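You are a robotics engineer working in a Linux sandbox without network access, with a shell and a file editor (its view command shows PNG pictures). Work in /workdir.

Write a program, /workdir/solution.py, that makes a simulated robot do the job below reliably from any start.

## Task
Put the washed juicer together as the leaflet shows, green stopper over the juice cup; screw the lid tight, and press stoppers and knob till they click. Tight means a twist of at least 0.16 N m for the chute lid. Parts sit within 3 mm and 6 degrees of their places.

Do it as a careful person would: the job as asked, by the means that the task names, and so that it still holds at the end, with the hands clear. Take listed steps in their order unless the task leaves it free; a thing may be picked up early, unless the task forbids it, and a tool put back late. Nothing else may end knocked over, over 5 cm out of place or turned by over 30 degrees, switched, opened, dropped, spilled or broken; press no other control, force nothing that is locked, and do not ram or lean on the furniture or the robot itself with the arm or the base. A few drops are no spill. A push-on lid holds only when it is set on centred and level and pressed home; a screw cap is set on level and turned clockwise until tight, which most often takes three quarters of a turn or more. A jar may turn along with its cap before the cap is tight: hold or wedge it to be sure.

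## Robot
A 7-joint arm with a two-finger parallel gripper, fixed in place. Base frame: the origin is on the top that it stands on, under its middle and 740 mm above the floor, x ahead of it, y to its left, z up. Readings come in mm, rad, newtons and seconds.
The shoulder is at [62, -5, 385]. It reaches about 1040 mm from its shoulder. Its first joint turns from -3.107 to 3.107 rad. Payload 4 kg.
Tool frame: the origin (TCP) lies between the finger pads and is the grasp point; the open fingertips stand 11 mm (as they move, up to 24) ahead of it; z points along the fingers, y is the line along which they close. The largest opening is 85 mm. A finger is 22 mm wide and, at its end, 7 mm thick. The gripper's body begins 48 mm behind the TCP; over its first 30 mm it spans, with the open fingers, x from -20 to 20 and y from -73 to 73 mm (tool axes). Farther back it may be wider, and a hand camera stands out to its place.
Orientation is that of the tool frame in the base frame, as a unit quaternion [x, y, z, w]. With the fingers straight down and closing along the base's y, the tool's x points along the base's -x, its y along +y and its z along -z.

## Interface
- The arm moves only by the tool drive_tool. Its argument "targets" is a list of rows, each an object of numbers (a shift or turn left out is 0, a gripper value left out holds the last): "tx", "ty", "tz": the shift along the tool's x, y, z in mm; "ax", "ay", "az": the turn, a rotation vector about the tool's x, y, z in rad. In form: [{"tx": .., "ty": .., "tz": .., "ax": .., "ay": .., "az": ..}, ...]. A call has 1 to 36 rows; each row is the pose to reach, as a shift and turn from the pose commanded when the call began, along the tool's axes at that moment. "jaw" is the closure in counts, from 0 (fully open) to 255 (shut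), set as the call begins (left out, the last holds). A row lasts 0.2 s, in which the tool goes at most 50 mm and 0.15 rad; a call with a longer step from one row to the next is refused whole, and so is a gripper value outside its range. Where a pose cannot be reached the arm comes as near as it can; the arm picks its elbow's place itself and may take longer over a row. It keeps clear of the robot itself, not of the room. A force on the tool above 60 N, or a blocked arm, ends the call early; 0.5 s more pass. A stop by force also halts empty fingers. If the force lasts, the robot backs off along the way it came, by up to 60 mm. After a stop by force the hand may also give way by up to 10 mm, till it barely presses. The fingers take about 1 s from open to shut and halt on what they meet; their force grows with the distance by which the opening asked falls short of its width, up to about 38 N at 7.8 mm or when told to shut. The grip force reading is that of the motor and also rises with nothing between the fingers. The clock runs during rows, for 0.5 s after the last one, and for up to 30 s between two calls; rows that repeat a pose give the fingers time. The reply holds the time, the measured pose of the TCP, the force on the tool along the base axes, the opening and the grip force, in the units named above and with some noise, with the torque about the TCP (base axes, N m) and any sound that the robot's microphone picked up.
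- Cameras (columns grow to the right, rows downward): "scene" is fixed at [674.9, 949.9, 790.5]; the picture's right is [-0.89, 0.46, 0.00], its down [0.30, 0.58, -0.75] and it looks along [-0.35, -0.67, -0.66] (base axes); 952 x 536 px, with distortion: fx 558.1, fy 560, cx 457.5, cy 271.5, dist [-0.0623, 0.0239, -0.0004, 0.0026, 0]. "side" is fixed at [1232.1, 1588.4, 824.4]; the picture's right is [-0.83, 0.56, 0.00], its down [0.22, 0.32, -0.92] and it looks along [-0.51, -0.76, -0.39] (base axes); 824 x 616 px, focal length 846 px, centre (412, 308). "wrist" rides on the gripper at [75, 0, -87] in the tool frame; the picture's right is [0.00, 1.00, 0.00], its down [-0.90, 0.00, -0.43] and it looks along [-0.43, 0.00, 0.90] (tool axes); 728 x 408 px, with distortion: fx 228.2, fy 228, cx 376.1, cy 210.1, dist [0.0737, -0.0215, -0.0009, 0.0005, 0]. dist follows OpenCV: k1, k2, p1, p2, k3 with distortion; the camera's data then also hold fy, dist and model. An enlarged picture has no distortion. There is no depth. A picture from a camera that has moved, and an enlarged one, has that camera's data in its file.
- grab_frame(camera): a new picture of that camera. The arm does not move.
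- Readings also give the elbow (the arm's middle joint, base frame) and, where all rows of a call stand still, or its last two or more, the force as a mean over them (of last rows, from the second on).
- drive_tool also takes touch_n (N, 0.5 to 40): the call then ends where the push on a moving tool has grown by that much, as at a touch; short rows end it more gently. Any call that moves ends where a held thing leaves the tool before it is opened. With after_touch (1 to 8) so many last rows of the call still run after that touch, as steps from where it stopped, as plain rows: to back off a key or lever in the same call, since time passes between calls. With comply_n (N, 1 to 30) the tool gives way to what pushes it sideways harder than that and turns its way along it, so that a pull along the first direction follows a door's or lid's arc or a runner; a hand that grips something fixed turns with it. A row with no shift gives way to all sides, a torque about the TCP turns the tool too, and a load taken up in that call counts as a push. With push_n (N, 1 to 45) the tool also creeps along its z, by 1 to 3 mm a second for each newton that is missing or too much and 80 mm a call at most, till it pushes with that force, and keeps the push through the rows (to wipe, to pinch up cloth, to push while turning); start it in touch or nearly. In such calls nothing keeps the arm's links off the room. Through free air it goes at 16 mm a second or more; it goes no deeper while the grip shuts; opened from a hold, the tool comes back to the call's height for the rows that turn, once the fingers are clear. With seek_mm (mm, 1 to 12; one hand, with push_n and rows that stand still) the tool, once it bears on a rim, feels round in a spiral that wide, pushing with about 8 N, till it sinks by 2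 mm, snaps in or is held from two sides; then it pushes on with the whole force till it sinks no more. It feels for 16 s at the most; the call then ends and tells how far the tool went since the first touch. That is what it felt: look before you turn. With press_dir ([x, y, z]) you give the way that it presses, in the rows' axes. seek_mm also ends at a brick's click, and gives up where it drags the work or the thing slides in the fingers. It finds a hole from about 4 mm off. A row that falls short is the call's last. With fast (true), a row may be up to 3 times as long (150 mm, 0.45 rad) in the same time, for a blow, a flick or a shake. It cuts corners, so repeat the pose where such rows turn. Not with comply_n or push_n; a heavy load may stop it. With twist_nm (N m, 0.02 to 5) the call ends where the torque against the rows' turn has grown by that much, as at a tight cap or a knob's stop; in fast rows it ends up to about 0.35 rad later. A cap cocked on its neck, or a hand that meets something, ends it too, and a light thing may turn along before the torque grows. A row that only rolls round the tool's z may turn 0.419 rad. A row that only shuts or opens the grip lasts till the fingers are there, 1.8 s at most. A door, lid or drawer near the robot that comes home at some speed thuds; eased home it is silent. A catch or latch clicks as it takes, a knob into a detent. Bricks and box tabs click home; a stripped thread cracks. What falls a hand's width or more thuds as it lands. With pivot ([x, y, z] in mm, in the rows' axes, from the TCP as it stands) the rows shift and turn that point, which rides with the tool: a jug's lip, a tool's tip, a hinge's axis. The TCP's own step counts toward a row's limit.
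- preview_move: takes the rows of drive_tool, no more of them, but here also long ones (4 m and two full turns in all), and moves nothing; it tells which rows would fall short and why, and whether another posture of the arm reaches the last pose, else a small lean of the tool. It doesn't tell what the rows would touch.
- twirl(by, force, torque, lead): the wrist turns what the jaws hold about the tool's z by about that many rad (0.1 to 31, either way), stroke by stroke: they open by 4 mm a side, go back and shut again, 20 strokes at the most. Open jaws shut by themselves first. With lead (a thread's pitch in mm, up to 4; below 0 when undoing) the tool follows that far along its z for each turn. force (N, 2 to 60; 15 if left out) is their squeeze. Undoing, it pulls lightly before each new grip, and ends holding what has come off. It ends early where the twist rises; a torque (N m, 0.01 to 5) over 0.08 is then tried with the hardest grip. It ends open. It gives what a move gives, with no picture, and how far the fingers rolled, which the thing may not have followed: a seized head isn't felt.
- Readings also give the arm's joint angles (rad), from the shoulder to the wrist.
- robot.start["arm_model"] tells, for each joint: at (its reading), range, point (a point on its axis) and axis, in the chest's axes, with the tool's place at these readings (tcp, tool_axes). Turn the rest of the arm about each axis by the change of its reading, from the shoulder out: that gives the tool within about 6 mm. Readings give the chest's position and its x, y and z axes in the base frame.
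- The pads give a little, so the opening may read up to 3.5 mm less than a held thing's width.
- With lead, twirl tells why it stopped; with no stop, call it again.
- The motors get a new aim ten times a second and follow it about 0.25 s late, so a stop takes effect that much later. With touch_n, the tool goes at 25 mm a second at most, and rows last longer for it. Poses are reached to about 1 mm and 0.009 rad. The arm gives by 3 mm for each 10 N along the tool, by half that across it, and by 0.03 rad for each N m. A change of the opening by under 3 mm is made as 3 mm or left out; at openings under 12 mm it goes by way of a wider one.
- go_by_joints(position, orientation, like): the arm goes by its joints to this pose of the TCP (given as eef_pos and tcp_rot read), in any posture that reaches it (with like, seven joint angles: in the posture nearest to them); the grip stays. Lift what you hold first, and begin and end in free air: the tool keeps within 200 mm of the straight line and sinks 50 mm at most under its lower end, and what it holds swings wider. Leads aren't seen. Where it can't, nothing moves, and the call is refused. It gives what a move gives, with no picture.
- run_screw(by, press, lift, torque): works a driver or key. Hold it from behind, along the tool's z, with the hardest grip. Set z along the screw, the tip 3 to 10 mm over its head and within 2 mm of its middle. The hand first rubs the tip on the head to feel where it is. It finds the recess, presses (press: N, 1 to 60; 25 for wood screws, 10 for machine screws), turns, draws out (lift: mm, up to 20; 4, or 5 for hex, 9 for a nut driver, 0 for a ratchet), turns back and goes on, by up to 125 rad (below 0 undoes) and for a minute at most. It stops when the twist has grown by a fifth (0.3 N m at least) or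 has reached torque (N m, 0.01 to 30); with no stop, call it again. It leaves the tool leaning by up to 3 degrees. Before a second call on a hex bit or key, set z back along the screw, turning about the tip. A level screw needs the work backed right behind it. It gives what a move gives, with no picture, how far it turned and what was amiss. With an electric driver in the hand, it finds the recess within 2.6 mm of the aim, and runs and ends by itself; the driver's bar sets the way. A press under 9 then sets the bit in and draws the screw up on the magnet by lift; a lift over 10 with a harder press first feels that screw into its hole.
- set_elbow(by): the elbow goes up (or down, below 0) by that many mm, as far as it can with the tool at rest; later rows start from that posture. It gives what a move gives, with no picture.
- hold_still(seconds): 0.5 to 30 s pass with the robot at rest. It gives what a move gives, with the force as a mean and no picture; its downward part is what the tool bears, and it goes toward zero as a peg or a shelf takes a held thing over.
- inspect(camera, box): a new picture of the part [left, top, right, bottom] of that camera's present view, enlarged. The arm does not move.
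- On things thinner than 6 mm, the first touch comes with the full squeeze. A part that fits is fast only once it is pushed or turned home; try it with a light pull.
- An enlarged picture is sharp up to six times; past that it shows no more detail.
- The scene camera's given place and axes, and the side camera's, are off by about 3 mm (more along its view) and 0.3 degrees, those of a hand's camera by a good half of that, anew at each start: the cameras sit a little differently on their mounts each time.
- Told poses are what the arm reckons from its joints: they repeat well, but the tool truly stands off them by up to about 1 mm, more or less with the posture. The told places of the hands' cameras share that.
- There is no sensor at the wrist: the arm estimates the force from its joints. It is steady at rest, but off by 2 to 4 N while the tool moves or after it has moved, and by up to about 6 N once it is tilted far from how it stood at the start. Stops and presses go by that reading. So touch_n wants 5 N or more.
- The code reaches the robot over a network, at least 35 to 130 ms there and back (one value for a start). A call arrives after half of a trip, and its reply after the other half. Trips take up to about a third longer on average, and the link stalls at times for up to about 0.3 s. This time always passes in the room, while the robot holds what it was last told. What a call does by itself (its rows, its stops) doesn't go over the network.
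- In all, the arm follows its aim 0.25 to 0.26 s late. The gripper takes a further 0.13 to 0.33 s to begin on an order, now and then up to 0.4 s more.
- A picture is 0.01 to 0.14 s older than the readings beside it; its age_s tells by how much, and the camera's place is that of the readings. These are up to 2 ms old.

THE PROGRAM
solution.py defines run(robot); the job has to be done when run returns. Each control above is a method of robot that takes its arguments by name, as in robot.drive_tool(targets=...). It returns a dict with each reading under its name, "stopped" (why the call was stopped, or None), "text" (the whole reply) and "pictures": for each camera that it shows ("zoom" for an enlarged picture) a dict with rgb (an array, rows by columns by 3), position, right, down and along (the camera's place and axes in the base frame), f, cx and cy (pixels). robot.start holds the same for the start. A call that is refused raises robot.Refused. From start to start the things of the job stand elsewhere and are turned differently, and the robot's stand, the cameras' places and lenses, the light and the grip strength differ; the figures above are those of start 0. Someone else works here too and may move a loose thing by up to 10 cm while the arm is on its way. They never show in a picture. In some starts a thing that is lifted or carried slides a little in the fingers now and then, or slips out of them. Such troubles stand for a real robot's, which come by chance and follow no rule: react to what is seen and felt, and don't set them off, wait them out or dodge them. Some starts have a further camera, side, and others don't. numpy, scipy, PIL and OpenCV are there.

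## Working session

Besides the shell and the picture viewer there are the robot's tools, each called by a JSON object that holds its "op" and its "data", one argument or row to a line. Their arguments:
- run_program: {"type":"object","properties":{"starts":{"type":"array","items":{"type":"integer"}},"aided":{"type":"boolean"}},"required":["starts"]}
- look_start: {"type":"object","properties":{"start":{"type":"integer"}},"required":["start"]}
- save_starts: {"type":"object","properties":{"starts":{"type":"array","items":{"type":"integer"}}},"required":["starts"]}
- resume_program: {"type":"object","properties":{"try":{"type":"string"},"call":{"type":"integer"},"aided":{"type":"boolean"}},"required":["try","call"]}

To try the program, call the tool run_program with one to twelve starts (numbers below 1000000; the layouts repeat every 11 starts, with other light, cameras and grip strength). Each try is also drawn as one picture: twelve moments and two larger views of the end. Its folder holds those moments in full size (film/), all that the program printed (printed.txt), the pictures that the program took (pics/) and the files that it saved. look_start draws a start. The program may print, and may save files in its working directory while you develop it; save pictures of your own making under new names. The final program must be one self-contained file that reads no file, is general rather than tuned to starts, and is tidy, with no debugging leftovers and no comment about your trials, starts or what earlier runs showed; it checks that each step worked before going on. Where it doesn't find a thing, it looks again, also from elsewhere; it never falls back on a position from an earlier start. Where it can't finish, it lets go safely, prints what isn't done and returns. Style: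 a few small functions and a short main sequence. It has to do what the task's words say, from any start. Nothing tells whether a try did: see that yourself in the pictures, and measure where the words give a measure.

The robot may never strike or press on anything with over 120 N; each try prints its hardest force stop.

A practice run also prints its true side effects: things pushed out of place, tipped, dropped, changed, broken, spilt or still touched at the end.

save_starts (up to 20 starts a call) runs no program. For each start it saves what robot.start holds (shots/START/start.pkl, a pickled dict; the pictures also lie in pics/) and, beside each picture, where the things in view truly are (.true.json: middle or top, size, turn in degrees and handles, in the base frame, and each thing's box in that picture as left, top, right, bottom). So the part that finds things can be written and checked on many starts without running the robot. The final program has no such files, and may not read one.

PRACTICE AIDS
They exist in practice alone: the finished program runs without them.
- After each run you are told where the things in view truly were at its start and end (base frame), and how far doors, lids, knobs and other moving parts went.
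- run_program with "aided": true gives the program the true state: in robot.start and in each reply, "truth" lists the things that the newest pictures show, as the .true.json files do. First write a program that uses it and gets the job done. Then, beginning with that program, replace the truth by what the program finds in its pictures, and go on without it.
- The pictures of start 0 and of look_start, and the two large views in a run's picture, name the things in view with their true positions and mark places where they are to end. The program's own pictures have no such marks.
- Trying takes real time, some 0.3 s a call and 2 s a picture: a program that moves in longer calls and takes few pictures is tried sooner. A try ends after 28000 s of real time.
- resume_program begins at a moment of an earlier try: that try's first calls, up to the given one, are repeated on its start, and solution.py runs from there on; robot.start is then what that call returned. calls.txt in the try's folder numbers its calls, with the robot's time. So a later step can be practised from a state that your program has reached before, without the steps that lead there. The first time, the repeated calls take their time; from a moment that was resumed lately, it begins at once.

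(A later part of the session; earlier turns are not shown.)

```bash
cd /workdir; cat src/30_vision.py src/40_arm.py
```

```text
# ---------------------------------------------------------------- pictures

MAT_COLOUR = np.array([135, 153, 165])
COLOURS = {  # the usual log(red / green), log(blue / green) and log(brightness / the mat's), and how much they vary
    "black": ((-0.03, 0.03, -1.2), (0.15, 0.15, 0.45)), "smoke": ((0, -0.03, -0.62), (0.08, 0.08, 0.25)),
    "grey": ((-0.01, 0, -0.2), (0.06, 0.06, 0.5)), "white": ((-0.02, -0.01, 0), (0.06, 0.06, 0.45)),
    "metal": ((-0.04, 0.01, -0.1), (0.09, 0.09, 0.6)), "clear": ((-0.07, 0.03, -0.1), (0.12, 0.12, 0.35)),
    "green": ((-0.4, -0.65, -0.3), (0.2, 0.33, 0.7)), "yellow": ((0.18, -0.9, -0.1), (0.14, 0.35, 0.6)),
    "orange": ((0.52, -0.5, -0.1), (0.18, 0.24, 0.6)), "red": ((1.1, -0.08, -0.4), (0.38, 0.2, 0.6)),
    "brown": ((0.28, -0.25, -0.8), (0.14, 0.17, 0.45))}


def likeness(tones, colours):
    """How much each tone looks like the colour named, from 0 to 1."""
    usual, spread = np.moveaxis(np.array([COLOURS[colour] for colour in colours], np.float32).reshape(-1, 2, 3), 1, 0)
    return np.exp(-0.5 * np.sum(((tones - usual) / spread) ** 2, -1))


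class View:
    """A picture without distortion and the pose of its camera. One from the hand's camera also knows the arm."""

    def __init__(self, picture, arm=None):
        self.rgb, self.f, self.centre = picture["rgb"], picture["f"], np.array([picture["cx"], picture["cy"]]) - 0.5
        if picture.get("dist") is not None:
            lens = np.array([[self.f, 0, picture["cx"]], [0, picture["fy"], picture["cy"]], [0, 0, 1]])
            self.rgb = cv2.undistort(self.rgb, lens, np.asarray(picture["dist"], float))
        axes = np.c_[picture["right"], picture["down"], picture["along"]]
        self.told = pose(Rotation.from_matrix(axes).as_rotvec(), picture["position"])
        self.arm, self.opening = arm, arm and arm.opening
        self.size = np.array(self.rgb.shape[1::-1])

    @property
    def camera(self):
        return self.told @ self.arm.camera_error if self.arm else self.told

    def project(self, points):
        camera = self.camera
        seen = (points - place_of(camera)) @ camera[:3, :3]
        return self.centre + self.f * seen[..., :2] / np.maximum(seen[..., 2:], 1)

    def project_shifted(self, points, offsets, free):
        """The columns and rows of the points for each offset, and whether they lie in the free part of the picture."""
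        camera = self.camera
        seen, moves = np.float32((points - place_of(camera)) @ camera[:3, :3]), np.float32(offsets @ camera[:3, :3])
        x, y, z = (moves[:, None, axis] + seen[:, axis] for axis in range(3))
        zoom = np.float32(self.f) / np.maximum(z, 1)
        x, y = x * zoom + np.float32(self.centre[0]), y * zoom + np.float32(self.centre[1])
        return x, y, lookup(self.unexplained(()) if free is None else free, x, y) > 0.5

    def unexplained(self, things):
        """The picture as ones, with zeros at its border and over these things."""
        free = np.zeros(self.rgb.shape[:2], np.float32)
        free[3:-3, 3:-3] = 1
        for thing in things:
            for solid in thing.shape.solids:
                outline = cv2.convexHull(self.project(carry(thing.frame, solid.corners)).round().astype(np.int32))
                cv2.polylines(cv2.fillConvexPoly(free, outline, 0), [outline], True, 0, 5)
        return free

    def holds(self, pixels, margin=3):
        x, y = np.moveaxis(pixels, -1, 0)
        return (x > margin) & (y > margin) & (x < self.size[0] - 1 - margin) & (y < self.size[1] - 1 - margin)

    def scale(self, point):
        """Pixels per millimetre at a point."""
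        return self.f / max((point - place_of(self.camera)) @ axis_of(self.camera), 30)

    def shows(self, points, others):
        """Which points neither the fingers nor the other things hide."""
        eye = place_of(self.camera)
        centres, radii = finger_spheres(self.opening)
        centres, rays = carry(self.told @ inverse(CAMERA), centres) - eye, unit(points - eye)
        along = rays @ centres.T
        hidden = np.any((np.sum(centres ** 2, 1) - along ** 2 < (radii + 1.5) ** 2) & (along < length(points - eye)[:, None] + 4), 1)
        for thing in others:
            near = length(np.cross(rays, thing.middle - eye)) < thing.shape.size
            if near.any():
                own = inverse(thing.frame)
                hidden[near] |= thing.shape.hides(carry(own, points[near]), carry(own, eye))
        return ~hidden

    def outline(self, thing, others):
        """The thing's visible edge points in its own frame, the edges' normals in the picture, and weights."""
        points, tangents, weights = thing.shape.edges(carry(inverse(thing.frame), place_of(self.camera)))
        placed = carry(thing.frame, points)
        run = self.project(carry(thing.frame, points + tangents)) - self.project(placed)
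        weights = weights * np.minimum(length(run) / self.scale(thing.middle), 1)
        seen = self.shows(placed, others)
        return points[seen], (unit(run)[:, ::-1] * [1, -1])[seen], weights[seen]

    @cached_property
    def smooth(self):
        """The picture with less grain, and with the colour cast taken out."""
        return cv2.GaussianBlur((self.rgb * self.arm.gains).astype(np.float32), (0, 0), 1.2)

    @cached_property
    def tones(self):
        red, green, blue = np.moveaxis(np.log(self.smooth + 8), -1, 0)
        return np.dstack([red - green, blue - green, np.maximum(np.max([red, green, blue], 0) - np.log(np.float32(MAT_COLOUR[2])), -1.4)])

    @cached_property
    def edge_distances(self):
        """The distance to the nearest edge, for eight directions of its normal, one picture below the other."""
        dx, dy = (cv2.Sobel(self.smooth, cv2.CV_32F, *order, scale=8) for order in ((1, 0), (0, 1)))
        edges = cv2.Canny(dx.astype(np.int16), dy.astype(np.int16), 64, 128, L2gradient=True) > 0
        angles = np.arctan2(2 * np.sum(dx * dy, 2), np.sum(dx ** 2 - dy ** 2, 2)) / 2
        return np.vstack([cv2.distanceTransform(np.uint8(~edges | (abs(np.sin(angles - angle)) > 0.4)), cv2.DIST_L2, 3)
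                          for angle in full_turn(8) / 2])


def lookup(image, x, y):
    """The image's values at these columns and rows."""
    x_rows, y_rows = (np.resize(np.float32(values), (x.size // 1024 + 1, 1024)) for values in (x, y))
    values = cv2.remap(image, x_rows, y_rows, cv2.INTER_LINEAR)
    return values.reshape(-1, *image.shape[2:])[:x.size].reshape(x.shape + image.shape[2:])


def sample(image, pixels):
    return lookup(image, pixels[..., 0], pixels[..., 1])


def find_mat(view):
    """The pose and the half sides of the blue mat in a picture of the whole table, or None."""
    red, _, blue = np.moveaxis(cv2.blur(view.rgb, (3, 3)) + 5.0, -1, 0)
    blueness = np.log(blue / red)
    mask = (blueness > np.median(blueness) + 0.2) & (blue > 0.5 * np.median(view.rgb))
    x, y = np.meshgrid(np.arange(-400, 1200, 4.0), np.arange(-1000, 1000, 4.0))
    seen = sample(mask.astype(np.float32), view.project(np.stack([x, y, np.full_like(x, MAT_TOP)], -1))) > 0.5
    seen = ndimage.binary_opening(seen, np.ones((5, 5)))
    labels, count = ndimage.label(ndimage.binary_dilation(seen, iterations=10))
    if not count:
        return None
    inside = seen & (labels == 1 + np.argmax(np.bincount(labels[seen])[1:]))
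    middle, sides, angle = cv2.minAreaRect(np.c_[x[inside], y[inside]].astype(np.float32))
    mat = pose(Z * np.radians(angle + (90 if sides[1] > sides[0] else 0)), (*middle, 0))
    if carry(inverse(mat), SHOULDER)[1] < 0:
        mat = mat @ about(Z, np.pi)
    return mat, np.sort(sides)[::-1] / 2


# ---------------------------------------------------------------- the arm and the hand

SHOULDER, UPPER_ARM, FOREARM, HAND = np.array([60.0, 0.0, 385.0]), 420.9, 314.5, 309.6
JOINT_LOW, JOINT_HIGH = np.array([[-3.0, -0.5, -3.0, 0.3, -3.0, -2.0, -3.0], [3.0, 2.1, 3.0, 2.5, 3.0, 2.0, 3.0]])
POINTING_DOWN = about(Y, np.pi)
CAMERA = pose(at=(75, 0, -87.4)) @ about(Y, -0.445) @ about(Z, np.pi / 2)
FULLY_OPEN = 85.0
POLE = np.array([-15.0, 155.0])


def tip_reach(opening):
    """How far the fingertips stand ahead of the TCP: they swing forward as they close."""
    return 57.15 * np.sqrt(1 - (opening / 114.3 - 0.103) ** 2) - 32.8


def mirrored(spheres):
    spheres = np.vstack([spheres, np.array(spheres) * [1, -1, 1, 1]])
    return spheres[:, :3], spheres[:, 3]


def joined(*spheres):
    return [np.concatenate(column) for column in zip(*spheres)]


def finger_spheres(opening):
    """Centres and radii of spheres that fill the fingers and their links."""
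    side, tip = opening / 2, tip_reach(opening)
    finger = [(x, side + 3.5, tip - back, 3.5) for x in (-7.5, 0, 7.5) for back in (3.5, 10, 17, 25, 34)]
    finger += [(x, side + out, tip - 1, 1) for x in (-10, 0, 10) for out in (1, 6)]
    finger += [(x, side + 9, tip - back, 4.5) for x in (-3.5, 3.5) for back in (10.5, 20, 31)]
    finger += [(x, side + out, tip - back, 10) for x in (-6, 6) for out, back in ((10, 46), (21, 51))]
    finger += [(0, side * share + out, (tip - 51) * share - back, 17) for share, out, back in ((0.6, 35, 36), (0.2, 48, 70))]
    return mirrored(finger)


def hand_spheres(opening):
    """Spheres that fill the whole hand. Those behind the fingers include room to spare."""
    body = [(0, 0, -67, 20), (-42, 0, -100, 27), (55, 0, -115, 18), (0, 0, -275, 58), (0, 0, -HAND, 62)]
    body = np.array(body + [(0, 0, -back, 46) for back in (120, 155, 195, 235)])
    return joined(finger_spheres(opening), mirrored([(0, 18, -80, 23), (85, 8, -100, 26), (58, 22, -152, 30)]), (body[:, :3], body[:, 3]))


def tool_pose(joints):
    q = np.moveaxis(joints, -1, 0)
    return (shift(SHOULDER) @ about(Z, q[0]) @ about(Y, q[1]) @ about(Z, -q[2]) @ shift(Z * UPPER_ARM) @ about(Y, q[3]) @ shift(Z * FOREARM)
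            @ about(Z, -q[4]) @ about(Y, q[5]) @ about(Z, np.pi - q[6]) @ shift(Z * HAND))


def wrist_of(tools):
    """Where the wrist is, seen from the shoulder."""
    return place_of(tools) - axis_of(tools) * HAND - SHOULDER


def ball_joint(turn, sign):
    """The angles about z, y and z that make up a turn; the middle one has the given sign."""
    return (np.arctan2(sign * turn[..., 1, 2], sign * turn[..., 0, 2]), sign * np.arccos(np.clip(turn[..., 2, 2], -1, 1)),
            np.arctan2(sign * turn[..., 2, 1], -sign * turn[..., 2, 0]))


def postures(tools, near=None):
    """For each tool pose the easiest joint angles, and how awkward they are (infinite where it is out of reach)."""
    wrist = wrist_of(tools)
    span = length(wrist)
    elbow = np.arccos(np.clip((span ** 2 - UPPER_ARM ** 2 - FOREARM ** 2) / (2 * UPPER_ARM * FOREARM), -1, 1))
    lean = np.arccos(wrist[:, 2] / span) - np.arctan2(FOREARM * np.sin(elbow), UPPER_ARM + FOREARM * np.cos(elbow))
    elbow_up, bend = about(Z, np.arctan2(wrist[:, 1], wrist[:, 0])) @ about(Y, lean), about(Y, elbow)
    options, costs = [], []
    for swivel in (0, 0.4, -0.4):
        upper = pose(unit(wrist) * swivel) @ elbow_up
        first, second, third = ball_joint(upper, np.where(upper[:, 2, 0] > 0, -1, 1))
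        rest = np.swapaxes(upper @ bend, 1, 2) @ tools @ about(Z, np.pi)
        clear_of_pole = length(SHOULDER[:2] + axis_of(upper)[:, :2] * UPPER_ARM - POLE) > 105
        for sign in (1, -1):
            fifth, sixth, seventh = ball_joint(rest, sign)
            joints = np.c_[first, second, -third, elbow, -fifth, sixth, -seventh]
            room = np.minimum(joints - JOINT_LOW, JOINT_HIGH - joints)
            cramped = np.sum(np.maximum(0, 1 - room / [0.4, 0.3, 0.4, 0.2, 0.4, 0.3, 0.6]) ** 2, 1)
            cost = 1.5 * abs(swivel) + 0.2 * abs(fifth) + 0.8 * (sign < 0) + 2 * cramped
            options.append(joints)
            costs.append(np.where((room.min(1) > 0) & clear_of_pole, cost + (0 if near is None else 0.25 * length(joints - near)), np.inf))
    best, index = np.argmin(costs, 0), np.arange(len(tools))
    return np.array(options)[best, index], np.array(costs)[best, index]


def straight(start, end, steps):
    """Poses along the straight way from one pose to another, the last one included."""
    shares = np.arange(1, steps + 1)[:, None] / steps
    return shift(shares * (place_of(end) - place_of(start))) @ start @ pose(shares * turn_of(inverse(start) @ end))


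def paced(path, step, turn):
    """A path cut into rows of at most this length and turn, which start and end gently."""
    efforts = np.maximum(length(np.diff(place_of(path), axis=0)) / step, length(turn_of(inverse(path[:-1]) @ path[1:])) / turn)
    marks = np.r_[0, np.cumsum(efforts + 1e-9)]
    strides = np.ones(int(np.ceil(marks[-1] + (1.0 if marks[-1] > 2 else 0))))
    strides[[0, -1]] = 0.5
    positions = np.interp(np.cumsum(strides) / strides.sum() * marks[-1], marks, np.arange(len(path)))
    index = np.minimum(positions.astype(int), len(path) - 2)
    shares = (positions - index)[:, None]
    return (shift(shares * (place_of(path[index + 1]) - place_of(path[index]))) @ path[index]
            @ pose(shares * turn_of(inverse(path[index]) @ path[index + 1])))


class Arm:
    """The robot's calls in terms of poses in the base frame, with the latest readings."""

    def __init__(self, robot):
        self.robot = robot
        self.camera_error, self.gains = np.eye(4), np.ones(3)
        self.load = None  # the thing in the fingers, in the tool's frame
        self.read(robot.start)

    def read(self, reply):
        self.tool = pose(Rotation.from_quat(reply["tcp_rot"]).as_rotvec(), reply["eef_pos"])
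        self.joints, self.elbow, self.opening = np.array(reply["joint angles"]), np.array(reply["elbow"]), reply["grip_width"]
        self.force, self.torque = np.array(reply["force"]), np.array(reply["torque"])
        self.text, self.stopped = reply["text"], reply["stopped"]

    def call(self, control, **arguments):
        try:
            self.read(getattr(self.robot, control)(**arguments))
        except self.robot.Refused as refusal:
            raise Trouble(f"{control} was refused: {refusal}") from None
        if self.load and "left the tool" in (self.stopped or ""):
            self.load = None
            raise Trouble("it slipped out of the fingers")

    def load_spheres(self):
        points = self.load.corners[::2] if self.load else np.zeros((0, 3))
        return points, np.full(len(points), 2.0)

    def rows(self, poses):
        steps = inverse(self.tool) @ poses
        return [dict(zip(("tx", "ty", "tz", "ax", "ay", "az"), row.tolist())) for row in np.c_[place_of(steps), turn_of(steps)]]

    def reaches(self, path):
        try:
            return "fall short" not in self.robot.preview_move(targets=self.rows(path))["text"]
        except self.robot.Refused:
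            return False

    def drive(self, poses, **options):
        """Sends the poses as rows, until they end or a call is stopped."""
        for first in range(0, len(poses), 36):
            self.call("drive_tool", targets=self.rows(poses[first:first + 36]), **options)
            if self.stopped:
                break

    def follow(self, path, **options):
        """Goes along a path through free air, briskly if the hand is empty, and comes to rest."""
        poses = paced(path, *((38, 0.12) if self.load else (70, 0.24)))
        self.drive(np.concatenate([poses, poses[-1:]]), fast=not self.load, **options)
        if self.stopped:
            raise Trouble(self.stopped)

    def glide(self, goal, step=25, **options):
        self.drive(paced(np.array([self.tool, goal]), step, 0.1), **options)

    def home_in(self, goal):
        """Goes to a pose nearby as exactly as the arm can."""
        for allowed in (0.5, 0.8, 1.1):
            if self.miss(goal) > allowed:
                self.drive(np.concatenate([paced(np.array([self.tool, goal]), 25, 0.1), goal[None]]))

    def miss(self, goal):
        """How far the tool is from a pose, counting a turn by what it moves at 60 mm."""
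        return length(place_of(goal) - place_of(self.tool)) + 60 * length(turn_of(inverse(self.tool) @ goal))

    def set_jaw(self, opening):
        self.drive(self.tool[None], jaw=jaw_counts(opening))

    def raise_elbow(self):
        """Brings the elbow back over the line from the shoulder to the wrist if it has swung out."""
        if abs(np.cross(unit(wrist_of(self.tool) * [1, 1, 0]), self.elbow - SHOULDER)[2]) > 90:
            self.call("set_elbow", by=200)

    def unwind(self):
        """Straightens the wrist high above the table and turns its joints back to the middle of their range."""
        azimuth = np.arctan2(*wrist_of(self.tool)[1::-1])
        for wrist in (self.joints[4:] * [0.9, 0.1, 0.9], (0, 0.6, 0)):
            joints = np.r_[azimuth, 0.1, 0, 1.8, wrist]
            tool = tool_pose(joints)
            self.call("go_by_joints", position=place_of(tool).tolist(), orientation=Rotation.from_matrix(tool[:3, :3]).as_quat().tolist(),
                      like=joints.tolist())

    def picture(self, points, zoom=6):
        """An enlarged picture from the hand's camera that holds these points."""
        lens = self.robot.start["pictures"]["wrist"]
        seen = carry(inverse(self.tool @ CAMERA), points)
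        pixels = seen[:, :2] / np.maximum(seen[:, 2:], 20) * lens["f"] + [lens["cx"], lens["cy"]]
        frame = np.array(lens["rgb"].shape[1::-1])
        half = frame / 2 * np.clip(np.max(np.ptp(np.clip(pixels, 0, frame), axis=0) / frame), 1 / zoom, 0.9)
        middle = np.clip((np.clip(pixels.min(0), 0, frame) + np.clip(pixels.max(0), 0, frame)) / 2, half, frame - half)
        reply = self.robot.inspect(camera="wrist", box=np.r_[middle - half, middle + half].round().astype(int).tolist())
        return View(reply["pictures"]["zoom"], self)


def jaw_counts(opening):
    return int(np.clip(round(255 * (1 - opening / FULLY_OPEN)), 0, 255))
```

```bash
cd /workdir; cat src/50_world.py src/60_fit.py
```

```text
# ---------------------------------------------------------------- the table and free ways over it

MAT_TOP = 12.0


@dataclass(eq=False)
class Thing:
    shape: Shape
    frame: np.ndarray

    @property
    def middle(self):
        return carry(self.frame, self.shape.middle)

    @property
    def corners(self):
        return carry(self.frame, self.shape.corners)

    def distance(self, points):
        return self.shape.distance(carry(inverse(self.frame), points))


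class Table:
    """What is known of the mat and of the things on and around it. The mat's y points towards the robot."""

    def __init__(self, mat, half):
        self.mat, self.half, self.things, self.fitted = mat, half, {}, []

    def others(self, name):
        return [thing for other, thing in self.things.items() if other != name]

    def levels(self, spot, radius):
        """The heights that the ground has near a spot."""
        outside = box_distance(carry(inverse(self.mat), spot)[:2], -self.half, self.half)
        return np.array([MAT_TOP] * int(outside < radius) + [0.0] * int(outside > -radius))

    def vacant_ground(self, things):
        """A fine grid of places on and around the mat, and which of them these things leave free."""
        x, y = np.meshgrid(*(np.arange(-half - 170, half + 170, 3.0) for half in self.half))
        places = carry(self.mat, np.dstack([x, y, MAT_TOP * ((abs(x) < self.half[0]) & (abs(y) < self.half[1]))]))
        vacant = self.room_distance(places) > 0
        for thing in things:
            vacant &= length(places[..., :2] - thing.middle[:2]) > thing.shape.radius
        return places, vacant

    def ground_distance(self, points):
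        on_mat = carry(inverse(self.mat), points)
        return np.minimum(points[..., 2], box_distance(on_mat, [*-self.half, -50], [*self.half, MAT_TOP]))

    def room_distance(self, points):
        """The distance to the robot's own stand, to the wall, and to the strip behind the mat where the leaflet leans."""
        x, y, z = np.moveaxis(carry(inverse(self.mat), points), -1, 0)
        leaflet = np.maximum(np.maximum(self.half[1] + 25 + 0.35 * z - y, z - 275), 35 - x)
        column = np.maximum(length(points[..., :2] - SHOULDER[:2]) - 55, z - 440)
        pole = length(points[..., :2] - POLE) - 40
        return np.min([leaflet, column, pole, box_distance(points, (-110, -145, 0), (120, 245, 105)), x + self.half[0] + 230], 0)

    def clearance(self, frames, spheres, skip=None):
        """For each frame, how far the spheres that ride on it stay from everything but the skipped thing."""
        centres, radii = spheres
        points = carry(frames, centres)
        gaps = self.ground_distance(points) - radii
        above = gaps.min(-1) > 0
        points, left = points[above], gaps[above] + radii
        left, squares = np.minimum(left, self.room_distance(points)), length(points) ** 2
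        for thing in self.others(skip):
            near = squares - 2 * points @ thing.middle < (thing.shape.size + radii + 25) ** 2 - thing.middle @ thing.middle
            left[near] = np.minimum(left[near], thing.distance(points[near])) if near.any() else 0
        gaps[above] = left - radii
        return gaps.min(-1)


def within_reach(tools):
    """Tool poses drawn in towards the shoulder, or pushed out from it, as far as the arm's reach demands."""
    wrist = wrist_of(tools)
    level = wrist * [1, 1, 0]
    reach = np.clip(length(level), *(np.sqrt(np.maximum(span ** 2 - wrist[..., 2] ** 2, 120 ** 2)) for span in (265, 718)))
    return shift(unit(level) * reach[..., None] - level) @ tools


def raised(tool, spheres, height):
    """A tool pose lifted till its spheres are above a height."""
    return within_reach(shift(Z * max(0, height - np.min(carry(tool, spheres[0])[:, 2] - spheres[1]))) @ tool)


def polar(tool):
    """A tool pose as the wrist's azimuth and distance from the shoulder, the TCP's height, the hand's lean (two angles) and its roll."""
    wrist = wrist_of(tool)
    azimuth = np.arctan2(wrist[1], wrist[0])
    own = about(Z, -azimuth) @ tool
    lean = unit(np.cross(-Z, axis_of(own))) * angle_between(-Z, axis_of(own))
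    return np.r_[azimuth, length(wrist[:2]), tool[2, 3], lean[:2], turn_of(inverse(pose(lean) @ POINTING_DOWN) @ own)[2]]


def swing(start, end, roll):
    """The way round the shoulder from one tool pose to another, on which the hand rolls by the amount nearest to the given one."""
    first, last = polar(start), polar(end)
    last[5] += 2 * np.pi * round((first[5] + roll - last[5]) / (2 * np.pi))
    azimuth, reach, height, lean_x, lean_y, rolls = np.linspace(first, last, 17).T
    path = shift(SHOULDER) @ about(Z, azimuth) @ pose(np.c_[lean_x, lean_y, 0 * reach], np.outer(reach, X)) @ POINTING_DOWN @ about(Z, rolls)
    path = path @ shift(Z * HAND)
    path[:, 2, 3] = height
    return within_reach(path)


def route(start, goal, roll, table, spheres):
    """The lowest way to a pose that keeps well clear of everything: up and across, and then down."""
    best = -np.inf, None, None
    for height in range(140, 420, 40):
        up, over = raised(start, spheres, height), raised(goal, spheres, height)
        across, down = np.concatenate([start[None], straight(start, up, 6), swing(up, over, roll)[1:]]), straight(over, goal, 6)
        path = np.concatenate([across, down])
        gaps = table.clearance(path, spheres)
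        wanted = [min(gaps[end], 20) - 2 + 0.03 * length(place_of(path) - place_of(path[end])) ** 1.3 for end in (0, -1)]
        spare = np.min(gaps - np.minimum(np.min(wanted, 0), 20) * np.r_[np.full(7, 0.3), np.ones(16), np.full(6, 0.3)])
        best = (spare, across, down) if spare > best[0] + 1 else best
        if spare >= 0:
            break
    return best[1:]


def open_route(arm, table, goal, spheres, onward):
    """A way to a pose, and on from there, that the arm's joints allow; or None."""
    roll = np.sum(arm.joints[[4, 6]] - postures(goal[None], arm.joints)[0][0, [4, 6]])
    for roll in (roll, roll - np.copysign(2 * np.pi, roll)):
        across, down = route(arm.tool, goal, roll, table, spheres)
        if arm.reaches(np.concatenate([across[1:], down, np.reshape(onward, (-1, 4, 4))])):
            return across
    return None


def travel(arm, table, goal, opening=None, onward=()):
    """Takes the hand, with what it holds, to a pose over the things in its way. From there it can go on to the onward poses."""
    spheres = joined(hand_spheres(max(arm.opening, opening or 0)), arm.load_spheres())
    across = open_route(arm, table, goal, spheres, onward)
    if across is None:
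        arm.follow(np.array([arm.tool, raised(arm.tool, spheres, 150), raised(arm.tool, spheres, 330)]))
        arm.unwind()
        across = open_route(arm, table, goal, spheres, onward)
    if across is None:
        raise Trouble("the arm has no way there")
    arm.follow(across, **({} if opening is None else {"jaw": jaw_counts(opening)}))
    arm.raise_elbow()
    if arm.miss(goal) > 5:
        arm.follow(np.array([arm.tool, goal]))
    if arm.miss(goal) > 8:
        raise Trouble("the arm does not get there")


def viewpoint(arm, table, target, distance, side=Z, across=None):
    """A tool pose from which the camera looks at a target from about that side, with the fingers out of the way.

    The picture's long side lies along the direction named across, if there is one."""
    azimuth, tilt, roll = combinations(full_turn(12), [0, 0.2, 0.4, 0.6, 0.8], full_turn(16))
    sights = shift(target) @ about(Z, azimuth) @ about(Y, tilt) @ about(Z, roll - azimuth + np.arctan2(*table.mat[1::-1, 0]))
    tools = sights @ shift(Z * distance) @ POINTING_DOWN @ about(X, -0.21) @ inverse(CAMERA)
    cost = postures(tools, arm.joints)[1] + 3 * angle_between(axis_of(sights), unit(side))
    if across is not None:
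        cost += 8 * (1 - abs(tools[:, :3, 1] @ across))
    spheres = hand_spheres(FULLY_OPEN)
    cost += np.maximum(0, 25 - table.clearance(tools, spheres))
    cost += np.maximum(0, 130 - np.min(carry(tools, spheres[0])[..., 2] - spheres[1], 1))
    if not np.isfinite(cost.min()):
        raise Trouble("no place to look from")
    return tools[np.argmin(cost)]

# ---------------------------------------------------------------- fitting shapes to pictures

def edge_offsets(view, pixels, normals, reach):
    """How far along its normal the likeliest edge lies from each pixel, and how clear it is (0 to 1)."""
    steps = np.arange(-np.ceil(2.5 * reach) - 2, np.ceil(2.5 * reach) + 3)
    profiles = sample(view.smooth, pixels[:, None] + steps[:, None] * normals[:, None])
    slopes = length(profiles[:, 2:] - profiles[:, :-2]) / 2
    before, here, after = slopes[:, :-2], slopes[:, 1:-1], slopes[:, 2:]
    clarity = np.where((here > before) & (here >= after), here ** 2 / (here ** 2 + 12), 0)
    best = np.arange(len(pixels)), np.argmax(clarity * np.sqrt(here) * np.exp(-0.5 * (steps[2:-2] / reach) ** 2), 1)
    between = 0.5 * (before - after)[best] / np.minimum((before - 2 * here + after)[best], -1e-6)
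    return steps[2:-2][best[1]] + np.clip(between, -0.5, 0.5), clarity[best]


def edge_equations(view, thing, others, pivot, reach):
    """Weighted equations for the turn and shift of a thing about a pivot, and of the camera, that bring its edges onto the picture's."""
    points, normals, weights = view.outline(thing, others)
    points = carry(thing.frame, points)
    pixels, scale = view.project(points), view.scale(thing.middle)
    reach = max(reach * scale, 1.0)
    offsets, clarity = edge_offsets(view, pixels, normals, reach)
    weights = np.sqrt(view.holds(pixels, 2 + reach) * weights * clarity / (1 + (2 * offsets / reach) ** 2)) / (1.5 + 0.7 * scale)
    seen = carry(inverse(view.camera), points)
    pull = view.f / seen[:, 2:] * np.c_[normals, -np.sum(normals * seen[:, :2], 1) / seen[:, 2]]
    own_pull = pull @ (inverse(view.camera) @ pivot)[:3, :3]
    return np.c_[np.cross(carry(inverse(pivot), points), own_pull), own_pull, -np.cross(seen, pull), -pull, offsets] * weights[:, None]


def refine(thing, views, others, slack, pivot=None, reach=3.0, camera_slack=(0,) * 6):
    """The thing with its edges drawn onto those of the pictures.

    Slack tells how far it may turn about and shift along the pivot's axes; reach, how far off its edges may be."""
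    pivot = shift(thing.middle) if pivot is None else pivot
    slack, change, first, arm = np.r_[slack, camera_slack], np.zeros(12), inverse(pivot) @ thing.frame, views[0].arm
    error, views = arm.camera_error, showing(views, thing)
    for step in np.geomspace(reach, 0.5, 9) if views else ():
        equations = np.vstack([edge_equations(view, thing, others, pivot @ pose(change[:3], change[3:6]), step) for view in views])
        rates = equations[:, :12] * slack
        change += slack * np.linalg.solve(rates.T @ rates + np.eye(12), rates.T @ equations[:, 12] - change / (slack + 1e-12))
        thing, arm.camera_error = Thing(thing.shape, pivot @ pose(change[:3], change[3:6]) @ first), error @ pose(change[6:9], change[9:])
    return thing


def showing(views, thing):
    return [view for view in views if view.holds(view.project(thing.middle), -0.5 * thing.shape.size * view.scale(thing.middle))]


def tally(view, thing, others, tolerance, offsets, free=None):
    """For each shift of a thing: how much of its edges a picture shows, how much it could show, and the same for its colours."""
    most = 2000 if len(offsets) == 1 else 60
    points, normals, weights = view.outline(thing, others)
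    skip = len(points) // most + 1
    x, y, held = view.project_shifted(carry(thing.frame, points[::skip]), offsets, free)
    direction = np.float32(np.round(np.arctan2(normals[::skip, 1], normals[::skip, 0]) / np.pi * 8) % 8)
    misses = lookup(view.edge_distances, x, y + direction * len(view.rgb)) / np.float32(1 + tolerance * view.scale(thing.middle))
    edges = [(held * np.maximum(0, 1 - misses ** 2)) @ weights[::skip] * skip, held @ weights[::skip] * skip]
    points, colours = thing.shape.patches(carry(inverse(thing.frame), place_of(view.camera)))
    skip = 3 * len(points) // most + 1
    points, colours = carry(thing.frame, points[::skip]), colours[::skip]
    x, y, held = view.project_shifted(points, offsets, free)
    weights = skip * view.shows(points, others) * [1 + 5 * np.hypot(*COLOURS[colour][0][:2]) for colour in colours]
    return np.array(edges + [(held * likeness(lookup(view.tones, x, y), colours)) @ weights, held @ weights])


def rating(tallies):
    """A mark from 0 to 1 for the edges and colours that are borne out; little evidence counts against them."""
    return tallies[0] / (tallies[1] + 10) * np.sqrt(tallies[2] / (tallies[3] + 3))


def agreement(thing, views, others, tolerance=1.5, offsets=np.zeros((1, 3))):
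    """How well the pictures bear out a thing when it is shifted by each offset."""
    return rating(sum((tally(view, thing, others, tolerance, offsets) for view in showing(views, thing)), np.zeros((4, len(offsets)))))


def peaks(heat, places, radius, count):
    heat = (heat * (heat == ndimage.maximum_filter(heat, int(radius / 2) + 3))).ravel()
    best = np.argsort(-heat)[:count]
    return places.reshape(-1, 3)[best[heat[best] > 0.5 * heat.max()]]


def upright_spots(shape, views, others, places, vacant):
    """The places where the pictures look most like the shape standing."""
    tallies = np.zeros((4, *vacant.shape))
    for view in views:
        inside, below = vacant & view.holds(view.project(places + shape.middle), 0), np.r_[place_of(view.camera)[:2], MAT_TOP]
        tallies[:, inside] += tally(view, Thing(shape.core, shift(below)), [], 3, places[inside] - below, view.unexplained(others))
    return peaks(rating(tallies), places, shape.radius, 5)


def coloured_spots(shape, views, others, places, vacant):
    """The places where the pictures show the shape's colour, and edges that cross, which nothing else explains."""
    heat, cover = np.zeros((2, *vacant.shape))
    for view in views:
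        free, pixels = view.unexplained(others), view.project(places + Z * min(shape.height / 2, shape.radius))
        window = (int(2 * shape.size * view.f / view.camera[2, 3]) + 1,) * 2
        edges = [cv2.blur(free * (part == 0), window) for part in np.split(view.edge_distances, 8)]
        crossing = np.sqrt(np.maximum(np.max(np.minimum(edges[:4], edges[4:]), 0), 0))
        heat += view.holds(pixels) * sample(crossing * cv2.blur(free * likeness(view.tones, [shape.colour]), window), pixels)
        cover += view.holds(pixels)
    return peaks(ndimage.gaussian_filter(heat / (cover + 0.5), shape.size / 12) * vacant, places, shape.size, 4)


def turned(core, shape, views):
    """A shape on its core, turned so that the details on its sides match the pictures best."""
    details = [Shape(lathe) for lathe in shape.lathes[1:]]
    frames = core.frame @ about(Z, full_turn(90))
    return Thing(shape, max(frames, key=lambda frame: sum(agreement(Thing(detail, frame), views, [core], 4)[0] for detail in details)))


def lying(shape, views, table, spot):
    """The leaning and lying poses near a spot that match the pictures best, roughly."""
    step, levels = 2 + shape.radius / 20, table.levels(spot, shape.size + 15)
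    span = step * np.arange(-np.ceil(4 + shape.size / 12), np.ceil(4 + shape.size / 12) + 1)
    offsets = np.transpose(combinations(span, span, levels - levels[0]))
    azimuth, tilt = combinations(full_turn(24), [0.3, 0.6, 0.9, 1.2, np.pi / 2, 1.85, 2.1])
    found = []
    for turn in [*(about(Z, azimuth) @ about(Y, tilt)), about(Y, np.pi)]:
        frame = shift(np.r_[(spot - carry(turn, shape.middle))[:2], levels[0] - carry(turn, shape.corners)[:, 2].min()]) @ turn
        scores = agreement(Thing(shape, frame), views, [], step, offsets)
        found.append((scores.max(), Thing(shape, shift(offsets[np.argmax(scores)]) @ frame)))
    return [thing for _, thing in sorted(found, key=lambda entry: -entry[0])[:6]]


def settle(thing, views, others, reach=3.0):
    """A loose thing refined; one that stands stays level on its ground."""
    if axis_of(thing.frame)[2] > 0.9999:
        return refine(thing, views, others, (0, 0, 0.1, 5, 5, 0), reach=reach)
    thing = refine(thing, views, others, (0.2, 0.2, 0.2, 5, 5, 2), reach=reach)
    return Thing(thing.shape, thing.frame @ about(Z, np.arctan2(-thing.frame[2, 1], -thing.frame[2, 0]) * thing.shape.round))


def overlap(thing, other):
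    depth = -np.min(other.shape.distance(carry(inverse(other.frame) @ thing.frame, thing.shape.skin[0])))
    return depth > 2 or length(thing.middle - other.middle) < 0.8 * other.shape.radius


def best_of(guesses, views, others):
    things = [settle(thing, views, others) for thing in guesses]
    scored = [(agreement(thing, views, others)[0], thing) for thing in things if not any(overlap(thing, other) for other in others)]
    return max(scored + [(0, None)], key=lambda entry: entry[0])


def search(name, views, table):
    """How well a thing matches the pictures at best, and in which pose."""
    shape, others = SHAPES[name], table.others(name)
    ground = table.vacant_ground(others)
    best = best_of([Thing(shape.core, shift(spot)) for spot in upright_spots(shape, views, others, *ground)], views, others)
    if not shape.round:
        return best_of([turned(best[1], shape, views)] if best[1] else [], views, others)
    for spot in coloured_spots(shape, views, others, *ground) if best[0] < SURE else ():
        score, thing = best_of(lying(shape, views, table, spot), views, others)
        best = (score, thing) if score > 1.1 * best[0] else best
        if best[0] > SURE:
            break
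    return best


SURE = 0.55
```

```bash
cd /workdir; cat src/70_look.py src/75_grasp.py
```

```text
# ---------------------------------------------------------------- looking

FOUND = 0.38


def ball(thing, spare):
    """Points round a thing that a picture of it should hold."""
    return (thing.corners[::5, None] + spare * np.vstack([np.eye(3), -np.eye(3)])).reshape(-1, 3)


def survey(arm, table, stations):
    """Overlapping pictures across the mat, taken at these places along it."""
    views, (along, across, _) = [], table.mat[:3, :3].T
    stations = sorted(stations, reverse=bool(carry(inverse(table.mat), place_of(arm.tool))[0] > np.mean(stations)))
    for index, x in enumerate(stations):
        travel(arm, table, viewpoint(arm, table, carry(table.mat, np.array([x, -10, 30])), 480, Z + across * 0.2 * (-1) ** index, across))
        views.append(arm.picture(carry(table.mat, np.transpose(combinations([x], [-table.half[1] - 70, table.half[1] + 60], [0, 80])))))
    return views


def whole_length(table, count):
    return np.linspace(-1, 1, count) * (table.half[0] + 60)


def balance_colours(arm, table, views):
    x, y, z = combinations(*(np.linspace(-half, half, 40) for half in table.half), [MAT_TOP])
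    pixels = [view.project(carry(table.mat, np.c_[x, y, z])) for view in views]
    arm.gains = MAT_COLOUR / np.percentile(np.vstack([sample(view.rgb, at)[view.holds(at)] for view, at in zip(views, pixels)]), 60, 0)


def trace_mat(table, views):
    """Fits the mat's sides to where its blue ends in close pictures."""
    equations, steps = [], np.arange(-30, 30) + 0.5
    for outward in (X, -X, Y, -Y):
        reach, side = abs(outward[:2]) @ table.half, np.cross(Z, outward)
        along = np.linspace(-1, 1, 60) * (abs(side[:2]) @ table.half)
        points = carry(table.mat, Z * MAT_TOP + along[:, None, None] * side + (reach + steps[:, None]) * outward)
        for view in views:
            pixels = view.project(points)
            blue = sample(view.tones, pixels) @ [-1, 1, 0] > 0.07
            good = view.holds(pixels).all(1) & blue[:, 0] & (np.diff(blue).sum(1) == 1)
            if carry(inverse(table.mat), place_of(view.camera)) @ outward < reach:
                equations += [(*outward[:2], -at, *abs(outward[:2]), count - 30) for at, count in zip(along[good], blue[good].sum(1))]
    equations = np.vstack([equations, 0.1 * np.eye(5, 6)])
    change = least_squares(lambda change: equations[:, :5] @ change - equations[:, 5], np.zeros(5), loss="soft_l1", f_scale=0.5).x
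    table.mat, table.half = table.mat @ pose(Z * change[2], (*change[:2], 0)), table.half + change[3:]


def calibrate(arm, table, views):
    """Finds how the hand's camera sits on its mount, from views of the motor base with the hand turned several ways."""
    base = table.things["base"]
    along, across, _ = base.frame[:3, :3].T
    for side, wide in ((along / 2, across), (0, along), (-along / 2, across), (-across / 2, along)):
        travel(arm, table, viewpoint(arm, table, base.middle, 330, Z + side, wide))
        views = views + [arm.picture(base.corners)]
    table.things["base"] = refine(settle(base, views, []), views, [], (0, 0, 0.1, 5, 5, 0), camera_slack=(0.004,) * 3 + (2, 2, 3))


def locate(table, names, views):
    """Puts those of the named things on the table that the pictures show, and returns the rest."""
    for name in names:
        score, thing = search(name, views, table)
        if score > FOUND:
            table.things[name] = thing
    return [name for name in names if name not in table.things]


def look_for(arm, table, names, rounds):
    """Searches round by round of pictures until the named things are found."""
    views = []
    for stations in rounds:
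        views = views + survey(arm, table, stations) if names else views
        names = locate(table, names, views)
    if set(names) & set(PARTS):
        raise Trouble("I can't find the " + ", the ".join(names))


def look_again(arm, table, names):
    """Finds things that are not where they were, looking near their old places first."""
    old = [carry(inverse(table.mat), table.things.pop(name).middle)[0] for name in names if name in table.things]
    stations = whole_length(table, 11)
    near = np.min(abs(stations[:, None] - np.array(old + [1e9])), 1) < 210
    look_for(arm, table, [name for name in SHAPES if name in names], [each for each in (stations[near], stations[~near], whole_length(table, 8)) if len(each)])


def look_over_table(arm):
    """Finds the mat, the motor base and all the parts."""
    table = Table(*find_mat(View(arm.robot.start["pictures"]["scene"])))
    views = survey(arm, table, whole_length(table, 10))
    balance_colours(arm, table, views)
    if locate(table, ["base"], views):
        look_for(arm, table, ["base"], [whole_length(table, 13)])
    calibrate(arm, table, views)
    trace_mat(table, views)
    look_for(arm, table, locate(table, list(SHAPES)[1:], views), [whole_length(table, 13)])
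    return table


def close_views(arm, table, thing, sides):
    views = []
    for side in sides:
        travel(arm, table, viewpoint(arm, table, thing.middle, 215 + thing.shape.size, side))
        views.append(arm.picture(ball(thing, 15)))
    return views


def study(arm, table, name):
    """Measures a loose part from two sides, after finding it again if it is gone. Returns the pictures."""
    for _ in range(3):
        thing, others = table.things[name], table.others(name)
        sideways = np.cross(Z, unit((thing.middle - SHOULDER) * [1, 1, 0]))
        sideways *= np.sign(sideways @ (place_of(arm.tool) - thing.middle)) or 1
        views = close_views(arm, table, thing, [Z + 0.6 * sideways, Z - 0.6 * sideways])
        thing = polish(thing, views, table, name)
        log('study', name, agreement(thing, views, others), thing.middle, axis_of(thing.frame))  #dev
        if min(agreement(thing, [view], others)[0] for view in views) > 0.25:
            table.things[name] = thing
            return views
        look_again(arm, table, [name])
    raise Trouble("it is never where I last saw it")


def rivals(thing, table):
    """The thing and the poses that it is easily mistaken for, each with a weight for how likely it is."""
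    shape, middle, axis = thing.shape, thing.middle, axis_of(thing.frame)
    hinge = unit(np.cross(Z, axis + 1e-6 * X))
    swung = lambda angle: shift(middle) @ about(hinge, angle) @ shift(-middle) @ thing.frame
    frames = [thing.frame, swung(np.pi), *(swung(angle) for angle in ((0.02,) if axis[2] > 0.9999 else (-0.25, 0.25)))]
    frames += [shift((*middle[:2], level)) for level in table.levels(middle, 10) if shape.round and 0.8 < abs(axis[2]) < 0.9999]
    return [(1.1 if frame[2, 2] > 0.9999 else 0.9 if frame[2, 2] < -0.9 else 1.0, Thing(shape, frame)) for frame in frames]


def polish(thing, views, table, name):
    """The pose at or near a thing's own that matches close pictures best."""
    others = table.others(name)
    fits = [(weight, settle(nudged(rival, views, others), views, others, 2)) for weight, rival in rivals(thing, table)]
    return max(fits, key=lambda fit: fit[0] * agreement(fit[1], views, others)[0])[1]


def nudged(thing, views, others, axes=(X, Y), span=4.8):
    """The thing shifted along two axes to where it matches the pictures best."""
    steps = np.arange(-span, span + 0.1, 0.8 if span < 7 else 1)
    offsets = np.transpose(combinations(steps, steps)) @ axes
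    scores = agreement(thing, views, others, 1, offsets) - 0.003 * length(offsets)
    return Thing(thing.shape, shift(offsets[np.argmax(scores)]) @ thing.frame)

# ---------------------------------------------------------------- the parts, and how to hold them

@dataclass
class Part:
    """Where a part goes, on which thing, and where the fingers may close on it.

    They close to the width on a line from low to high, given as (radius, height); at radius 0 they span the part."""
    on: str
    at: tuple
    width: float
    low: tuple
    high: tuple
    lean: float = np.pi  # how far the hand may lean against that line
    squeeze: float = 7.5
    finish: str = ""
    stands: bool = True


PARTS = {  # in the order of the leaflet
    "knob": Part("base", (122, 55, 9), 25.6, (0, 1), (0, 14), finish="press"),
    "brush": Part("base", (-122, 55, 8), 20, (0, 20), (0, 50)),
    "juice cup": Part("base", (100, 0, 8), 59, (0, 50), (0, 85), squeeze=6),
    "pulp cup": Part("base", (-100, 0, 8), 59, (0, 50), (0, 85), squeeze=6),
    "sieve": Part("juice cup", (0, 0, 65), 59.6, (0, 20), (0, 30)),
    "drum": Part("base", (0, 0, 115.7), 4.2, (49.7, 25), (49.7, 55), lean=0.45),
    "yellow stopper": Part("drum", (-81, 0, 21.5), 18, (0, 14.5), (0, 25), finish="press", stands=False),
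    "green stopper": Part("drum", (81, 0, 21.5), 18, (0, 14.5), (0, 25), finish="press", stands=False),
    "seal": Part("base", (0, 0, 115.7), 23.4, (0, 1.5), (0, 18.5), squeeze=5),
    "wiper": Part("drum", (0, 0, 3), 8, (42.4, 53), (42.4, 65), lean=0.45),
    "strainer": Part("drum", (0, 0, 3), 77.4, (0, 68), (0, 79)),
    "auger": Part("base", (0, 0, 136), 17.8, (0, 53), (0, 70)),
    "lid": Part("drum", (0, 0, 47), 40, (0, 87), (0, 112), lean=0, squeeze=40, finish="screw"),
    "hopper": Part("lid", (0, 0, 85), 4.3, (27, 23.3), (45, 40.3), lean=0.45),
    "pusher": Part("lid", (0, 0, 56), 40, (0, 57), (0, 91))}
GAP = 7  # between each open finger and the part
BACK_OFF = 60


def opened(part):
    return min(part.width + 2 * GAP, FULLY_OPEN)


def released(part):
    return min(part.width + 2 * GAP - 4, FULLY_OPEN)


@cache
def holds(name):
    """Tool poses in a part's frame that close on it, each spun about the part's axis in 24 steps, and what speaks against each."""
    part, shape = PARTS[name], SHAPES[name]
    (low_radius, low), (radius, high) = part.low, part.high
    span = np.hypot(radius - low_radius, high - low)
    leans = [lean for lean in np.arange(-15, 16) * np.pi / 16 if abs(lean) <= part.lean]
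    lean, down, depth, roll = combinations(leans, span * np.linspace(0.2, 1, 5), [0, 1.5, 3, 5, 8, 12, 16], [0, np.pi] if radius else [0])
    line = shift((0, radius, high)) @ about(X, -np.arctan2(radius - low_radius, high - low))
    tools = line @ shift(-np.outer(down, Z)) @ about(Y, np.pi + lean) @ about(Z, roll) @ shift(np.outer(depth - tip_reach(part.width), Z))
    touched = carry(inverse(tools) @ line, -np.outer(np.arange(0.25, span, 0.5), Z)) - Z * tip_reach(part.width)
    on_pad = (abs(touched[..., 0]) < 10.5) & (touched[..., 2] < -0.5) & (touched[..., 2] > -35)
    contact, bite = np.sum(on_pad, 1) / 2, np.max(-touched[..., 2] * on_pad, 1)
    own = [np.min(shape.distance(carry(tools @ shift(-Z * back), centres)) - radii, 1)
           for back, (centres, radii) in [(0, hand_spheres(part.width))] + [(back, hand_spheres(opened(part))) for back in (0, 10, 25, 45)]]
    good = (contact >= 6) & (bite > 2) & (own[0] > -2.5) & (np.min(own[1:], 0) > 2)
    cost = 30 / np.maximum(contact, 1) + 6 / np.maximum(bite, 1) + abs(lean) * (4 if radius else 0.8) + 0.02 * depth
    return about(Z, full_turn(24)) @ tools[good, None], cost[good]


def slant(tools):
    """What speaks against a hand that does not point down, or has one finger above the other."""
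    return np.where(tools[..., 2, 2] < -0.05, 0.8 * angle_between(axis_of(tools), -Z) ** 2 + 2 * abs(tools[..., 2, 1]), np.inf)


def awkwardness(table, tools, width, opening, skip):
    """What speaks against tool poses at which the fingers close or open: the slant, the reach, and things in the way."""
    cost, back, gaps = slant(tools), tools @ shift(-Z * BACK_OFF), np.full(tools.shape[:-2], 12.0)
    poses = [(tools, width), (tools, opening), (back, opening), (shift(Z * 60) @ back, opening), (shift(Z * 50) @ tools, width),
             (shift(Z * 20) @ tools, width), (tools @ shift(-Z * 15), opening), (tools @ shift(-Z * 35), opening)]
    for index, (each, jaw) in enumerate(poses):
        left = np.isfinite(cost) & (gaps > 0.3)
        if left.any():
            gaps[left] = np.minimum(gaps[left], table.clearance(each[left], hand_spheres(jaw), skip))
            cost[left] += postures(each[left])[1] / 2 if index in (0, 2, 4) else 0
    return np.where(gaps > 0.3, cost + 5 / (np.maximum(gaps, 0) + 0.7), np.inf)


def plan_move(table, name, start, goal):
    """The best way to take a part from one frame to another: its cost, the tool's pose in the part's frame, and the part's final frame."""
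    part, (tools, cost) = PARTS[name], holds(name)
    turning = np.zeros((24, 24)) if SHAPES[name].round else np.where(np.eye(24), 0, np.inf)
    at_least = cost + slant(start @ tools).min(1) + slant(goal @ tools).min(1) + 1
    best = np.inf, None, None
    for batch in np.array_split(np.argsort(at_least), len(cost) // 30 + 1):
        if at_least[batch[0]] >= best[0]:
            break
        picking = awkwardness(table, start @ tools[batch], part.width, opened(part), name)
        batch, picking = (each[np.isfinite(picking).any(1)] for each in (batch, picking))
        if not len(batch):
            continue
        placing = awkwardness(table, goal @ tools[batch], part.width, released(part), name)
        total = cost[batch, None, None] + picking[:, :, None] + placing[:, None, :] + turning
        hold, first, last = np.unravel_index(np.argmin(total), total.shape)
        if total.min() < best[0]:
            best = total.min(), tools[batch[hold], first], goal @ tools[batch[hold], last] @ inverse(tools[batch[hold], first])
    return best


def resting_places(table, name):
    """Frames for a part, standing and lying, on free spots of the mat that are easy to reach."""
    shape = SHAPES[name]
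    x, y, z = combinations(*(np.arange(50 - half, half - 50, 15) for half in table.half), [MAT_TOP])
    spots = carry(table.mat, np.c_[x, y, z])
    homeward = unit((SHOULDER - spots) * [1, 1, 0])
    room = np.min([thing.distance(spots + up * (Z + homeward)) for thing in table.others(name) for up in (5, 40, 80)], 0) - shape.radius
    marks = np.minimum(room, 70) - 0.2 * abs(length(spots[:, :2] - SHOULDER[:2]) - 480)
    for side in (x < 0, x >= 0):
        best = np.argmax(np.where(side, marks, -np.inf))
        if PARTS[name].stands:
            yield shift(spots[best])
        yield shift(spots[best] + Z * shape.radius) @ pose(np.cross(Z, homeward[best]) * np.pi / 2) @ shift(-shape.middle)


def plan(table, name, goal):
    """The next move of a part: straight to its goal if that goes well, else to where it can be taken anew."""
    start = table.things[name].frame
    moves = [(*plan_move(table, name, start, goal), True)]
    for rest in resting_places(table, name) if moves[0][0] > 18 else ():
        cost, hold, frame = plan_move(table, name, start, rest)
        if cost < min(move[0] for move in moves):
            onward = plan_move(table, name, rest, goal)[0]
            moves.append((cost + min(onward, 30 + 20 * (axis_of(rest) @ axis_of(start) > 0.9) - 10 * axis_of(rest)[2]), hold, frame, False))
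    log('plan', name, [(round(float(move[0]), 1), move[3]) for move in moves])  #dev
    cost, *move = min(moves, key=lambda move: move[0])
    if not np.isfinite(cost):
        raise Trouble("I can't get the fingers round it")
    return move
```

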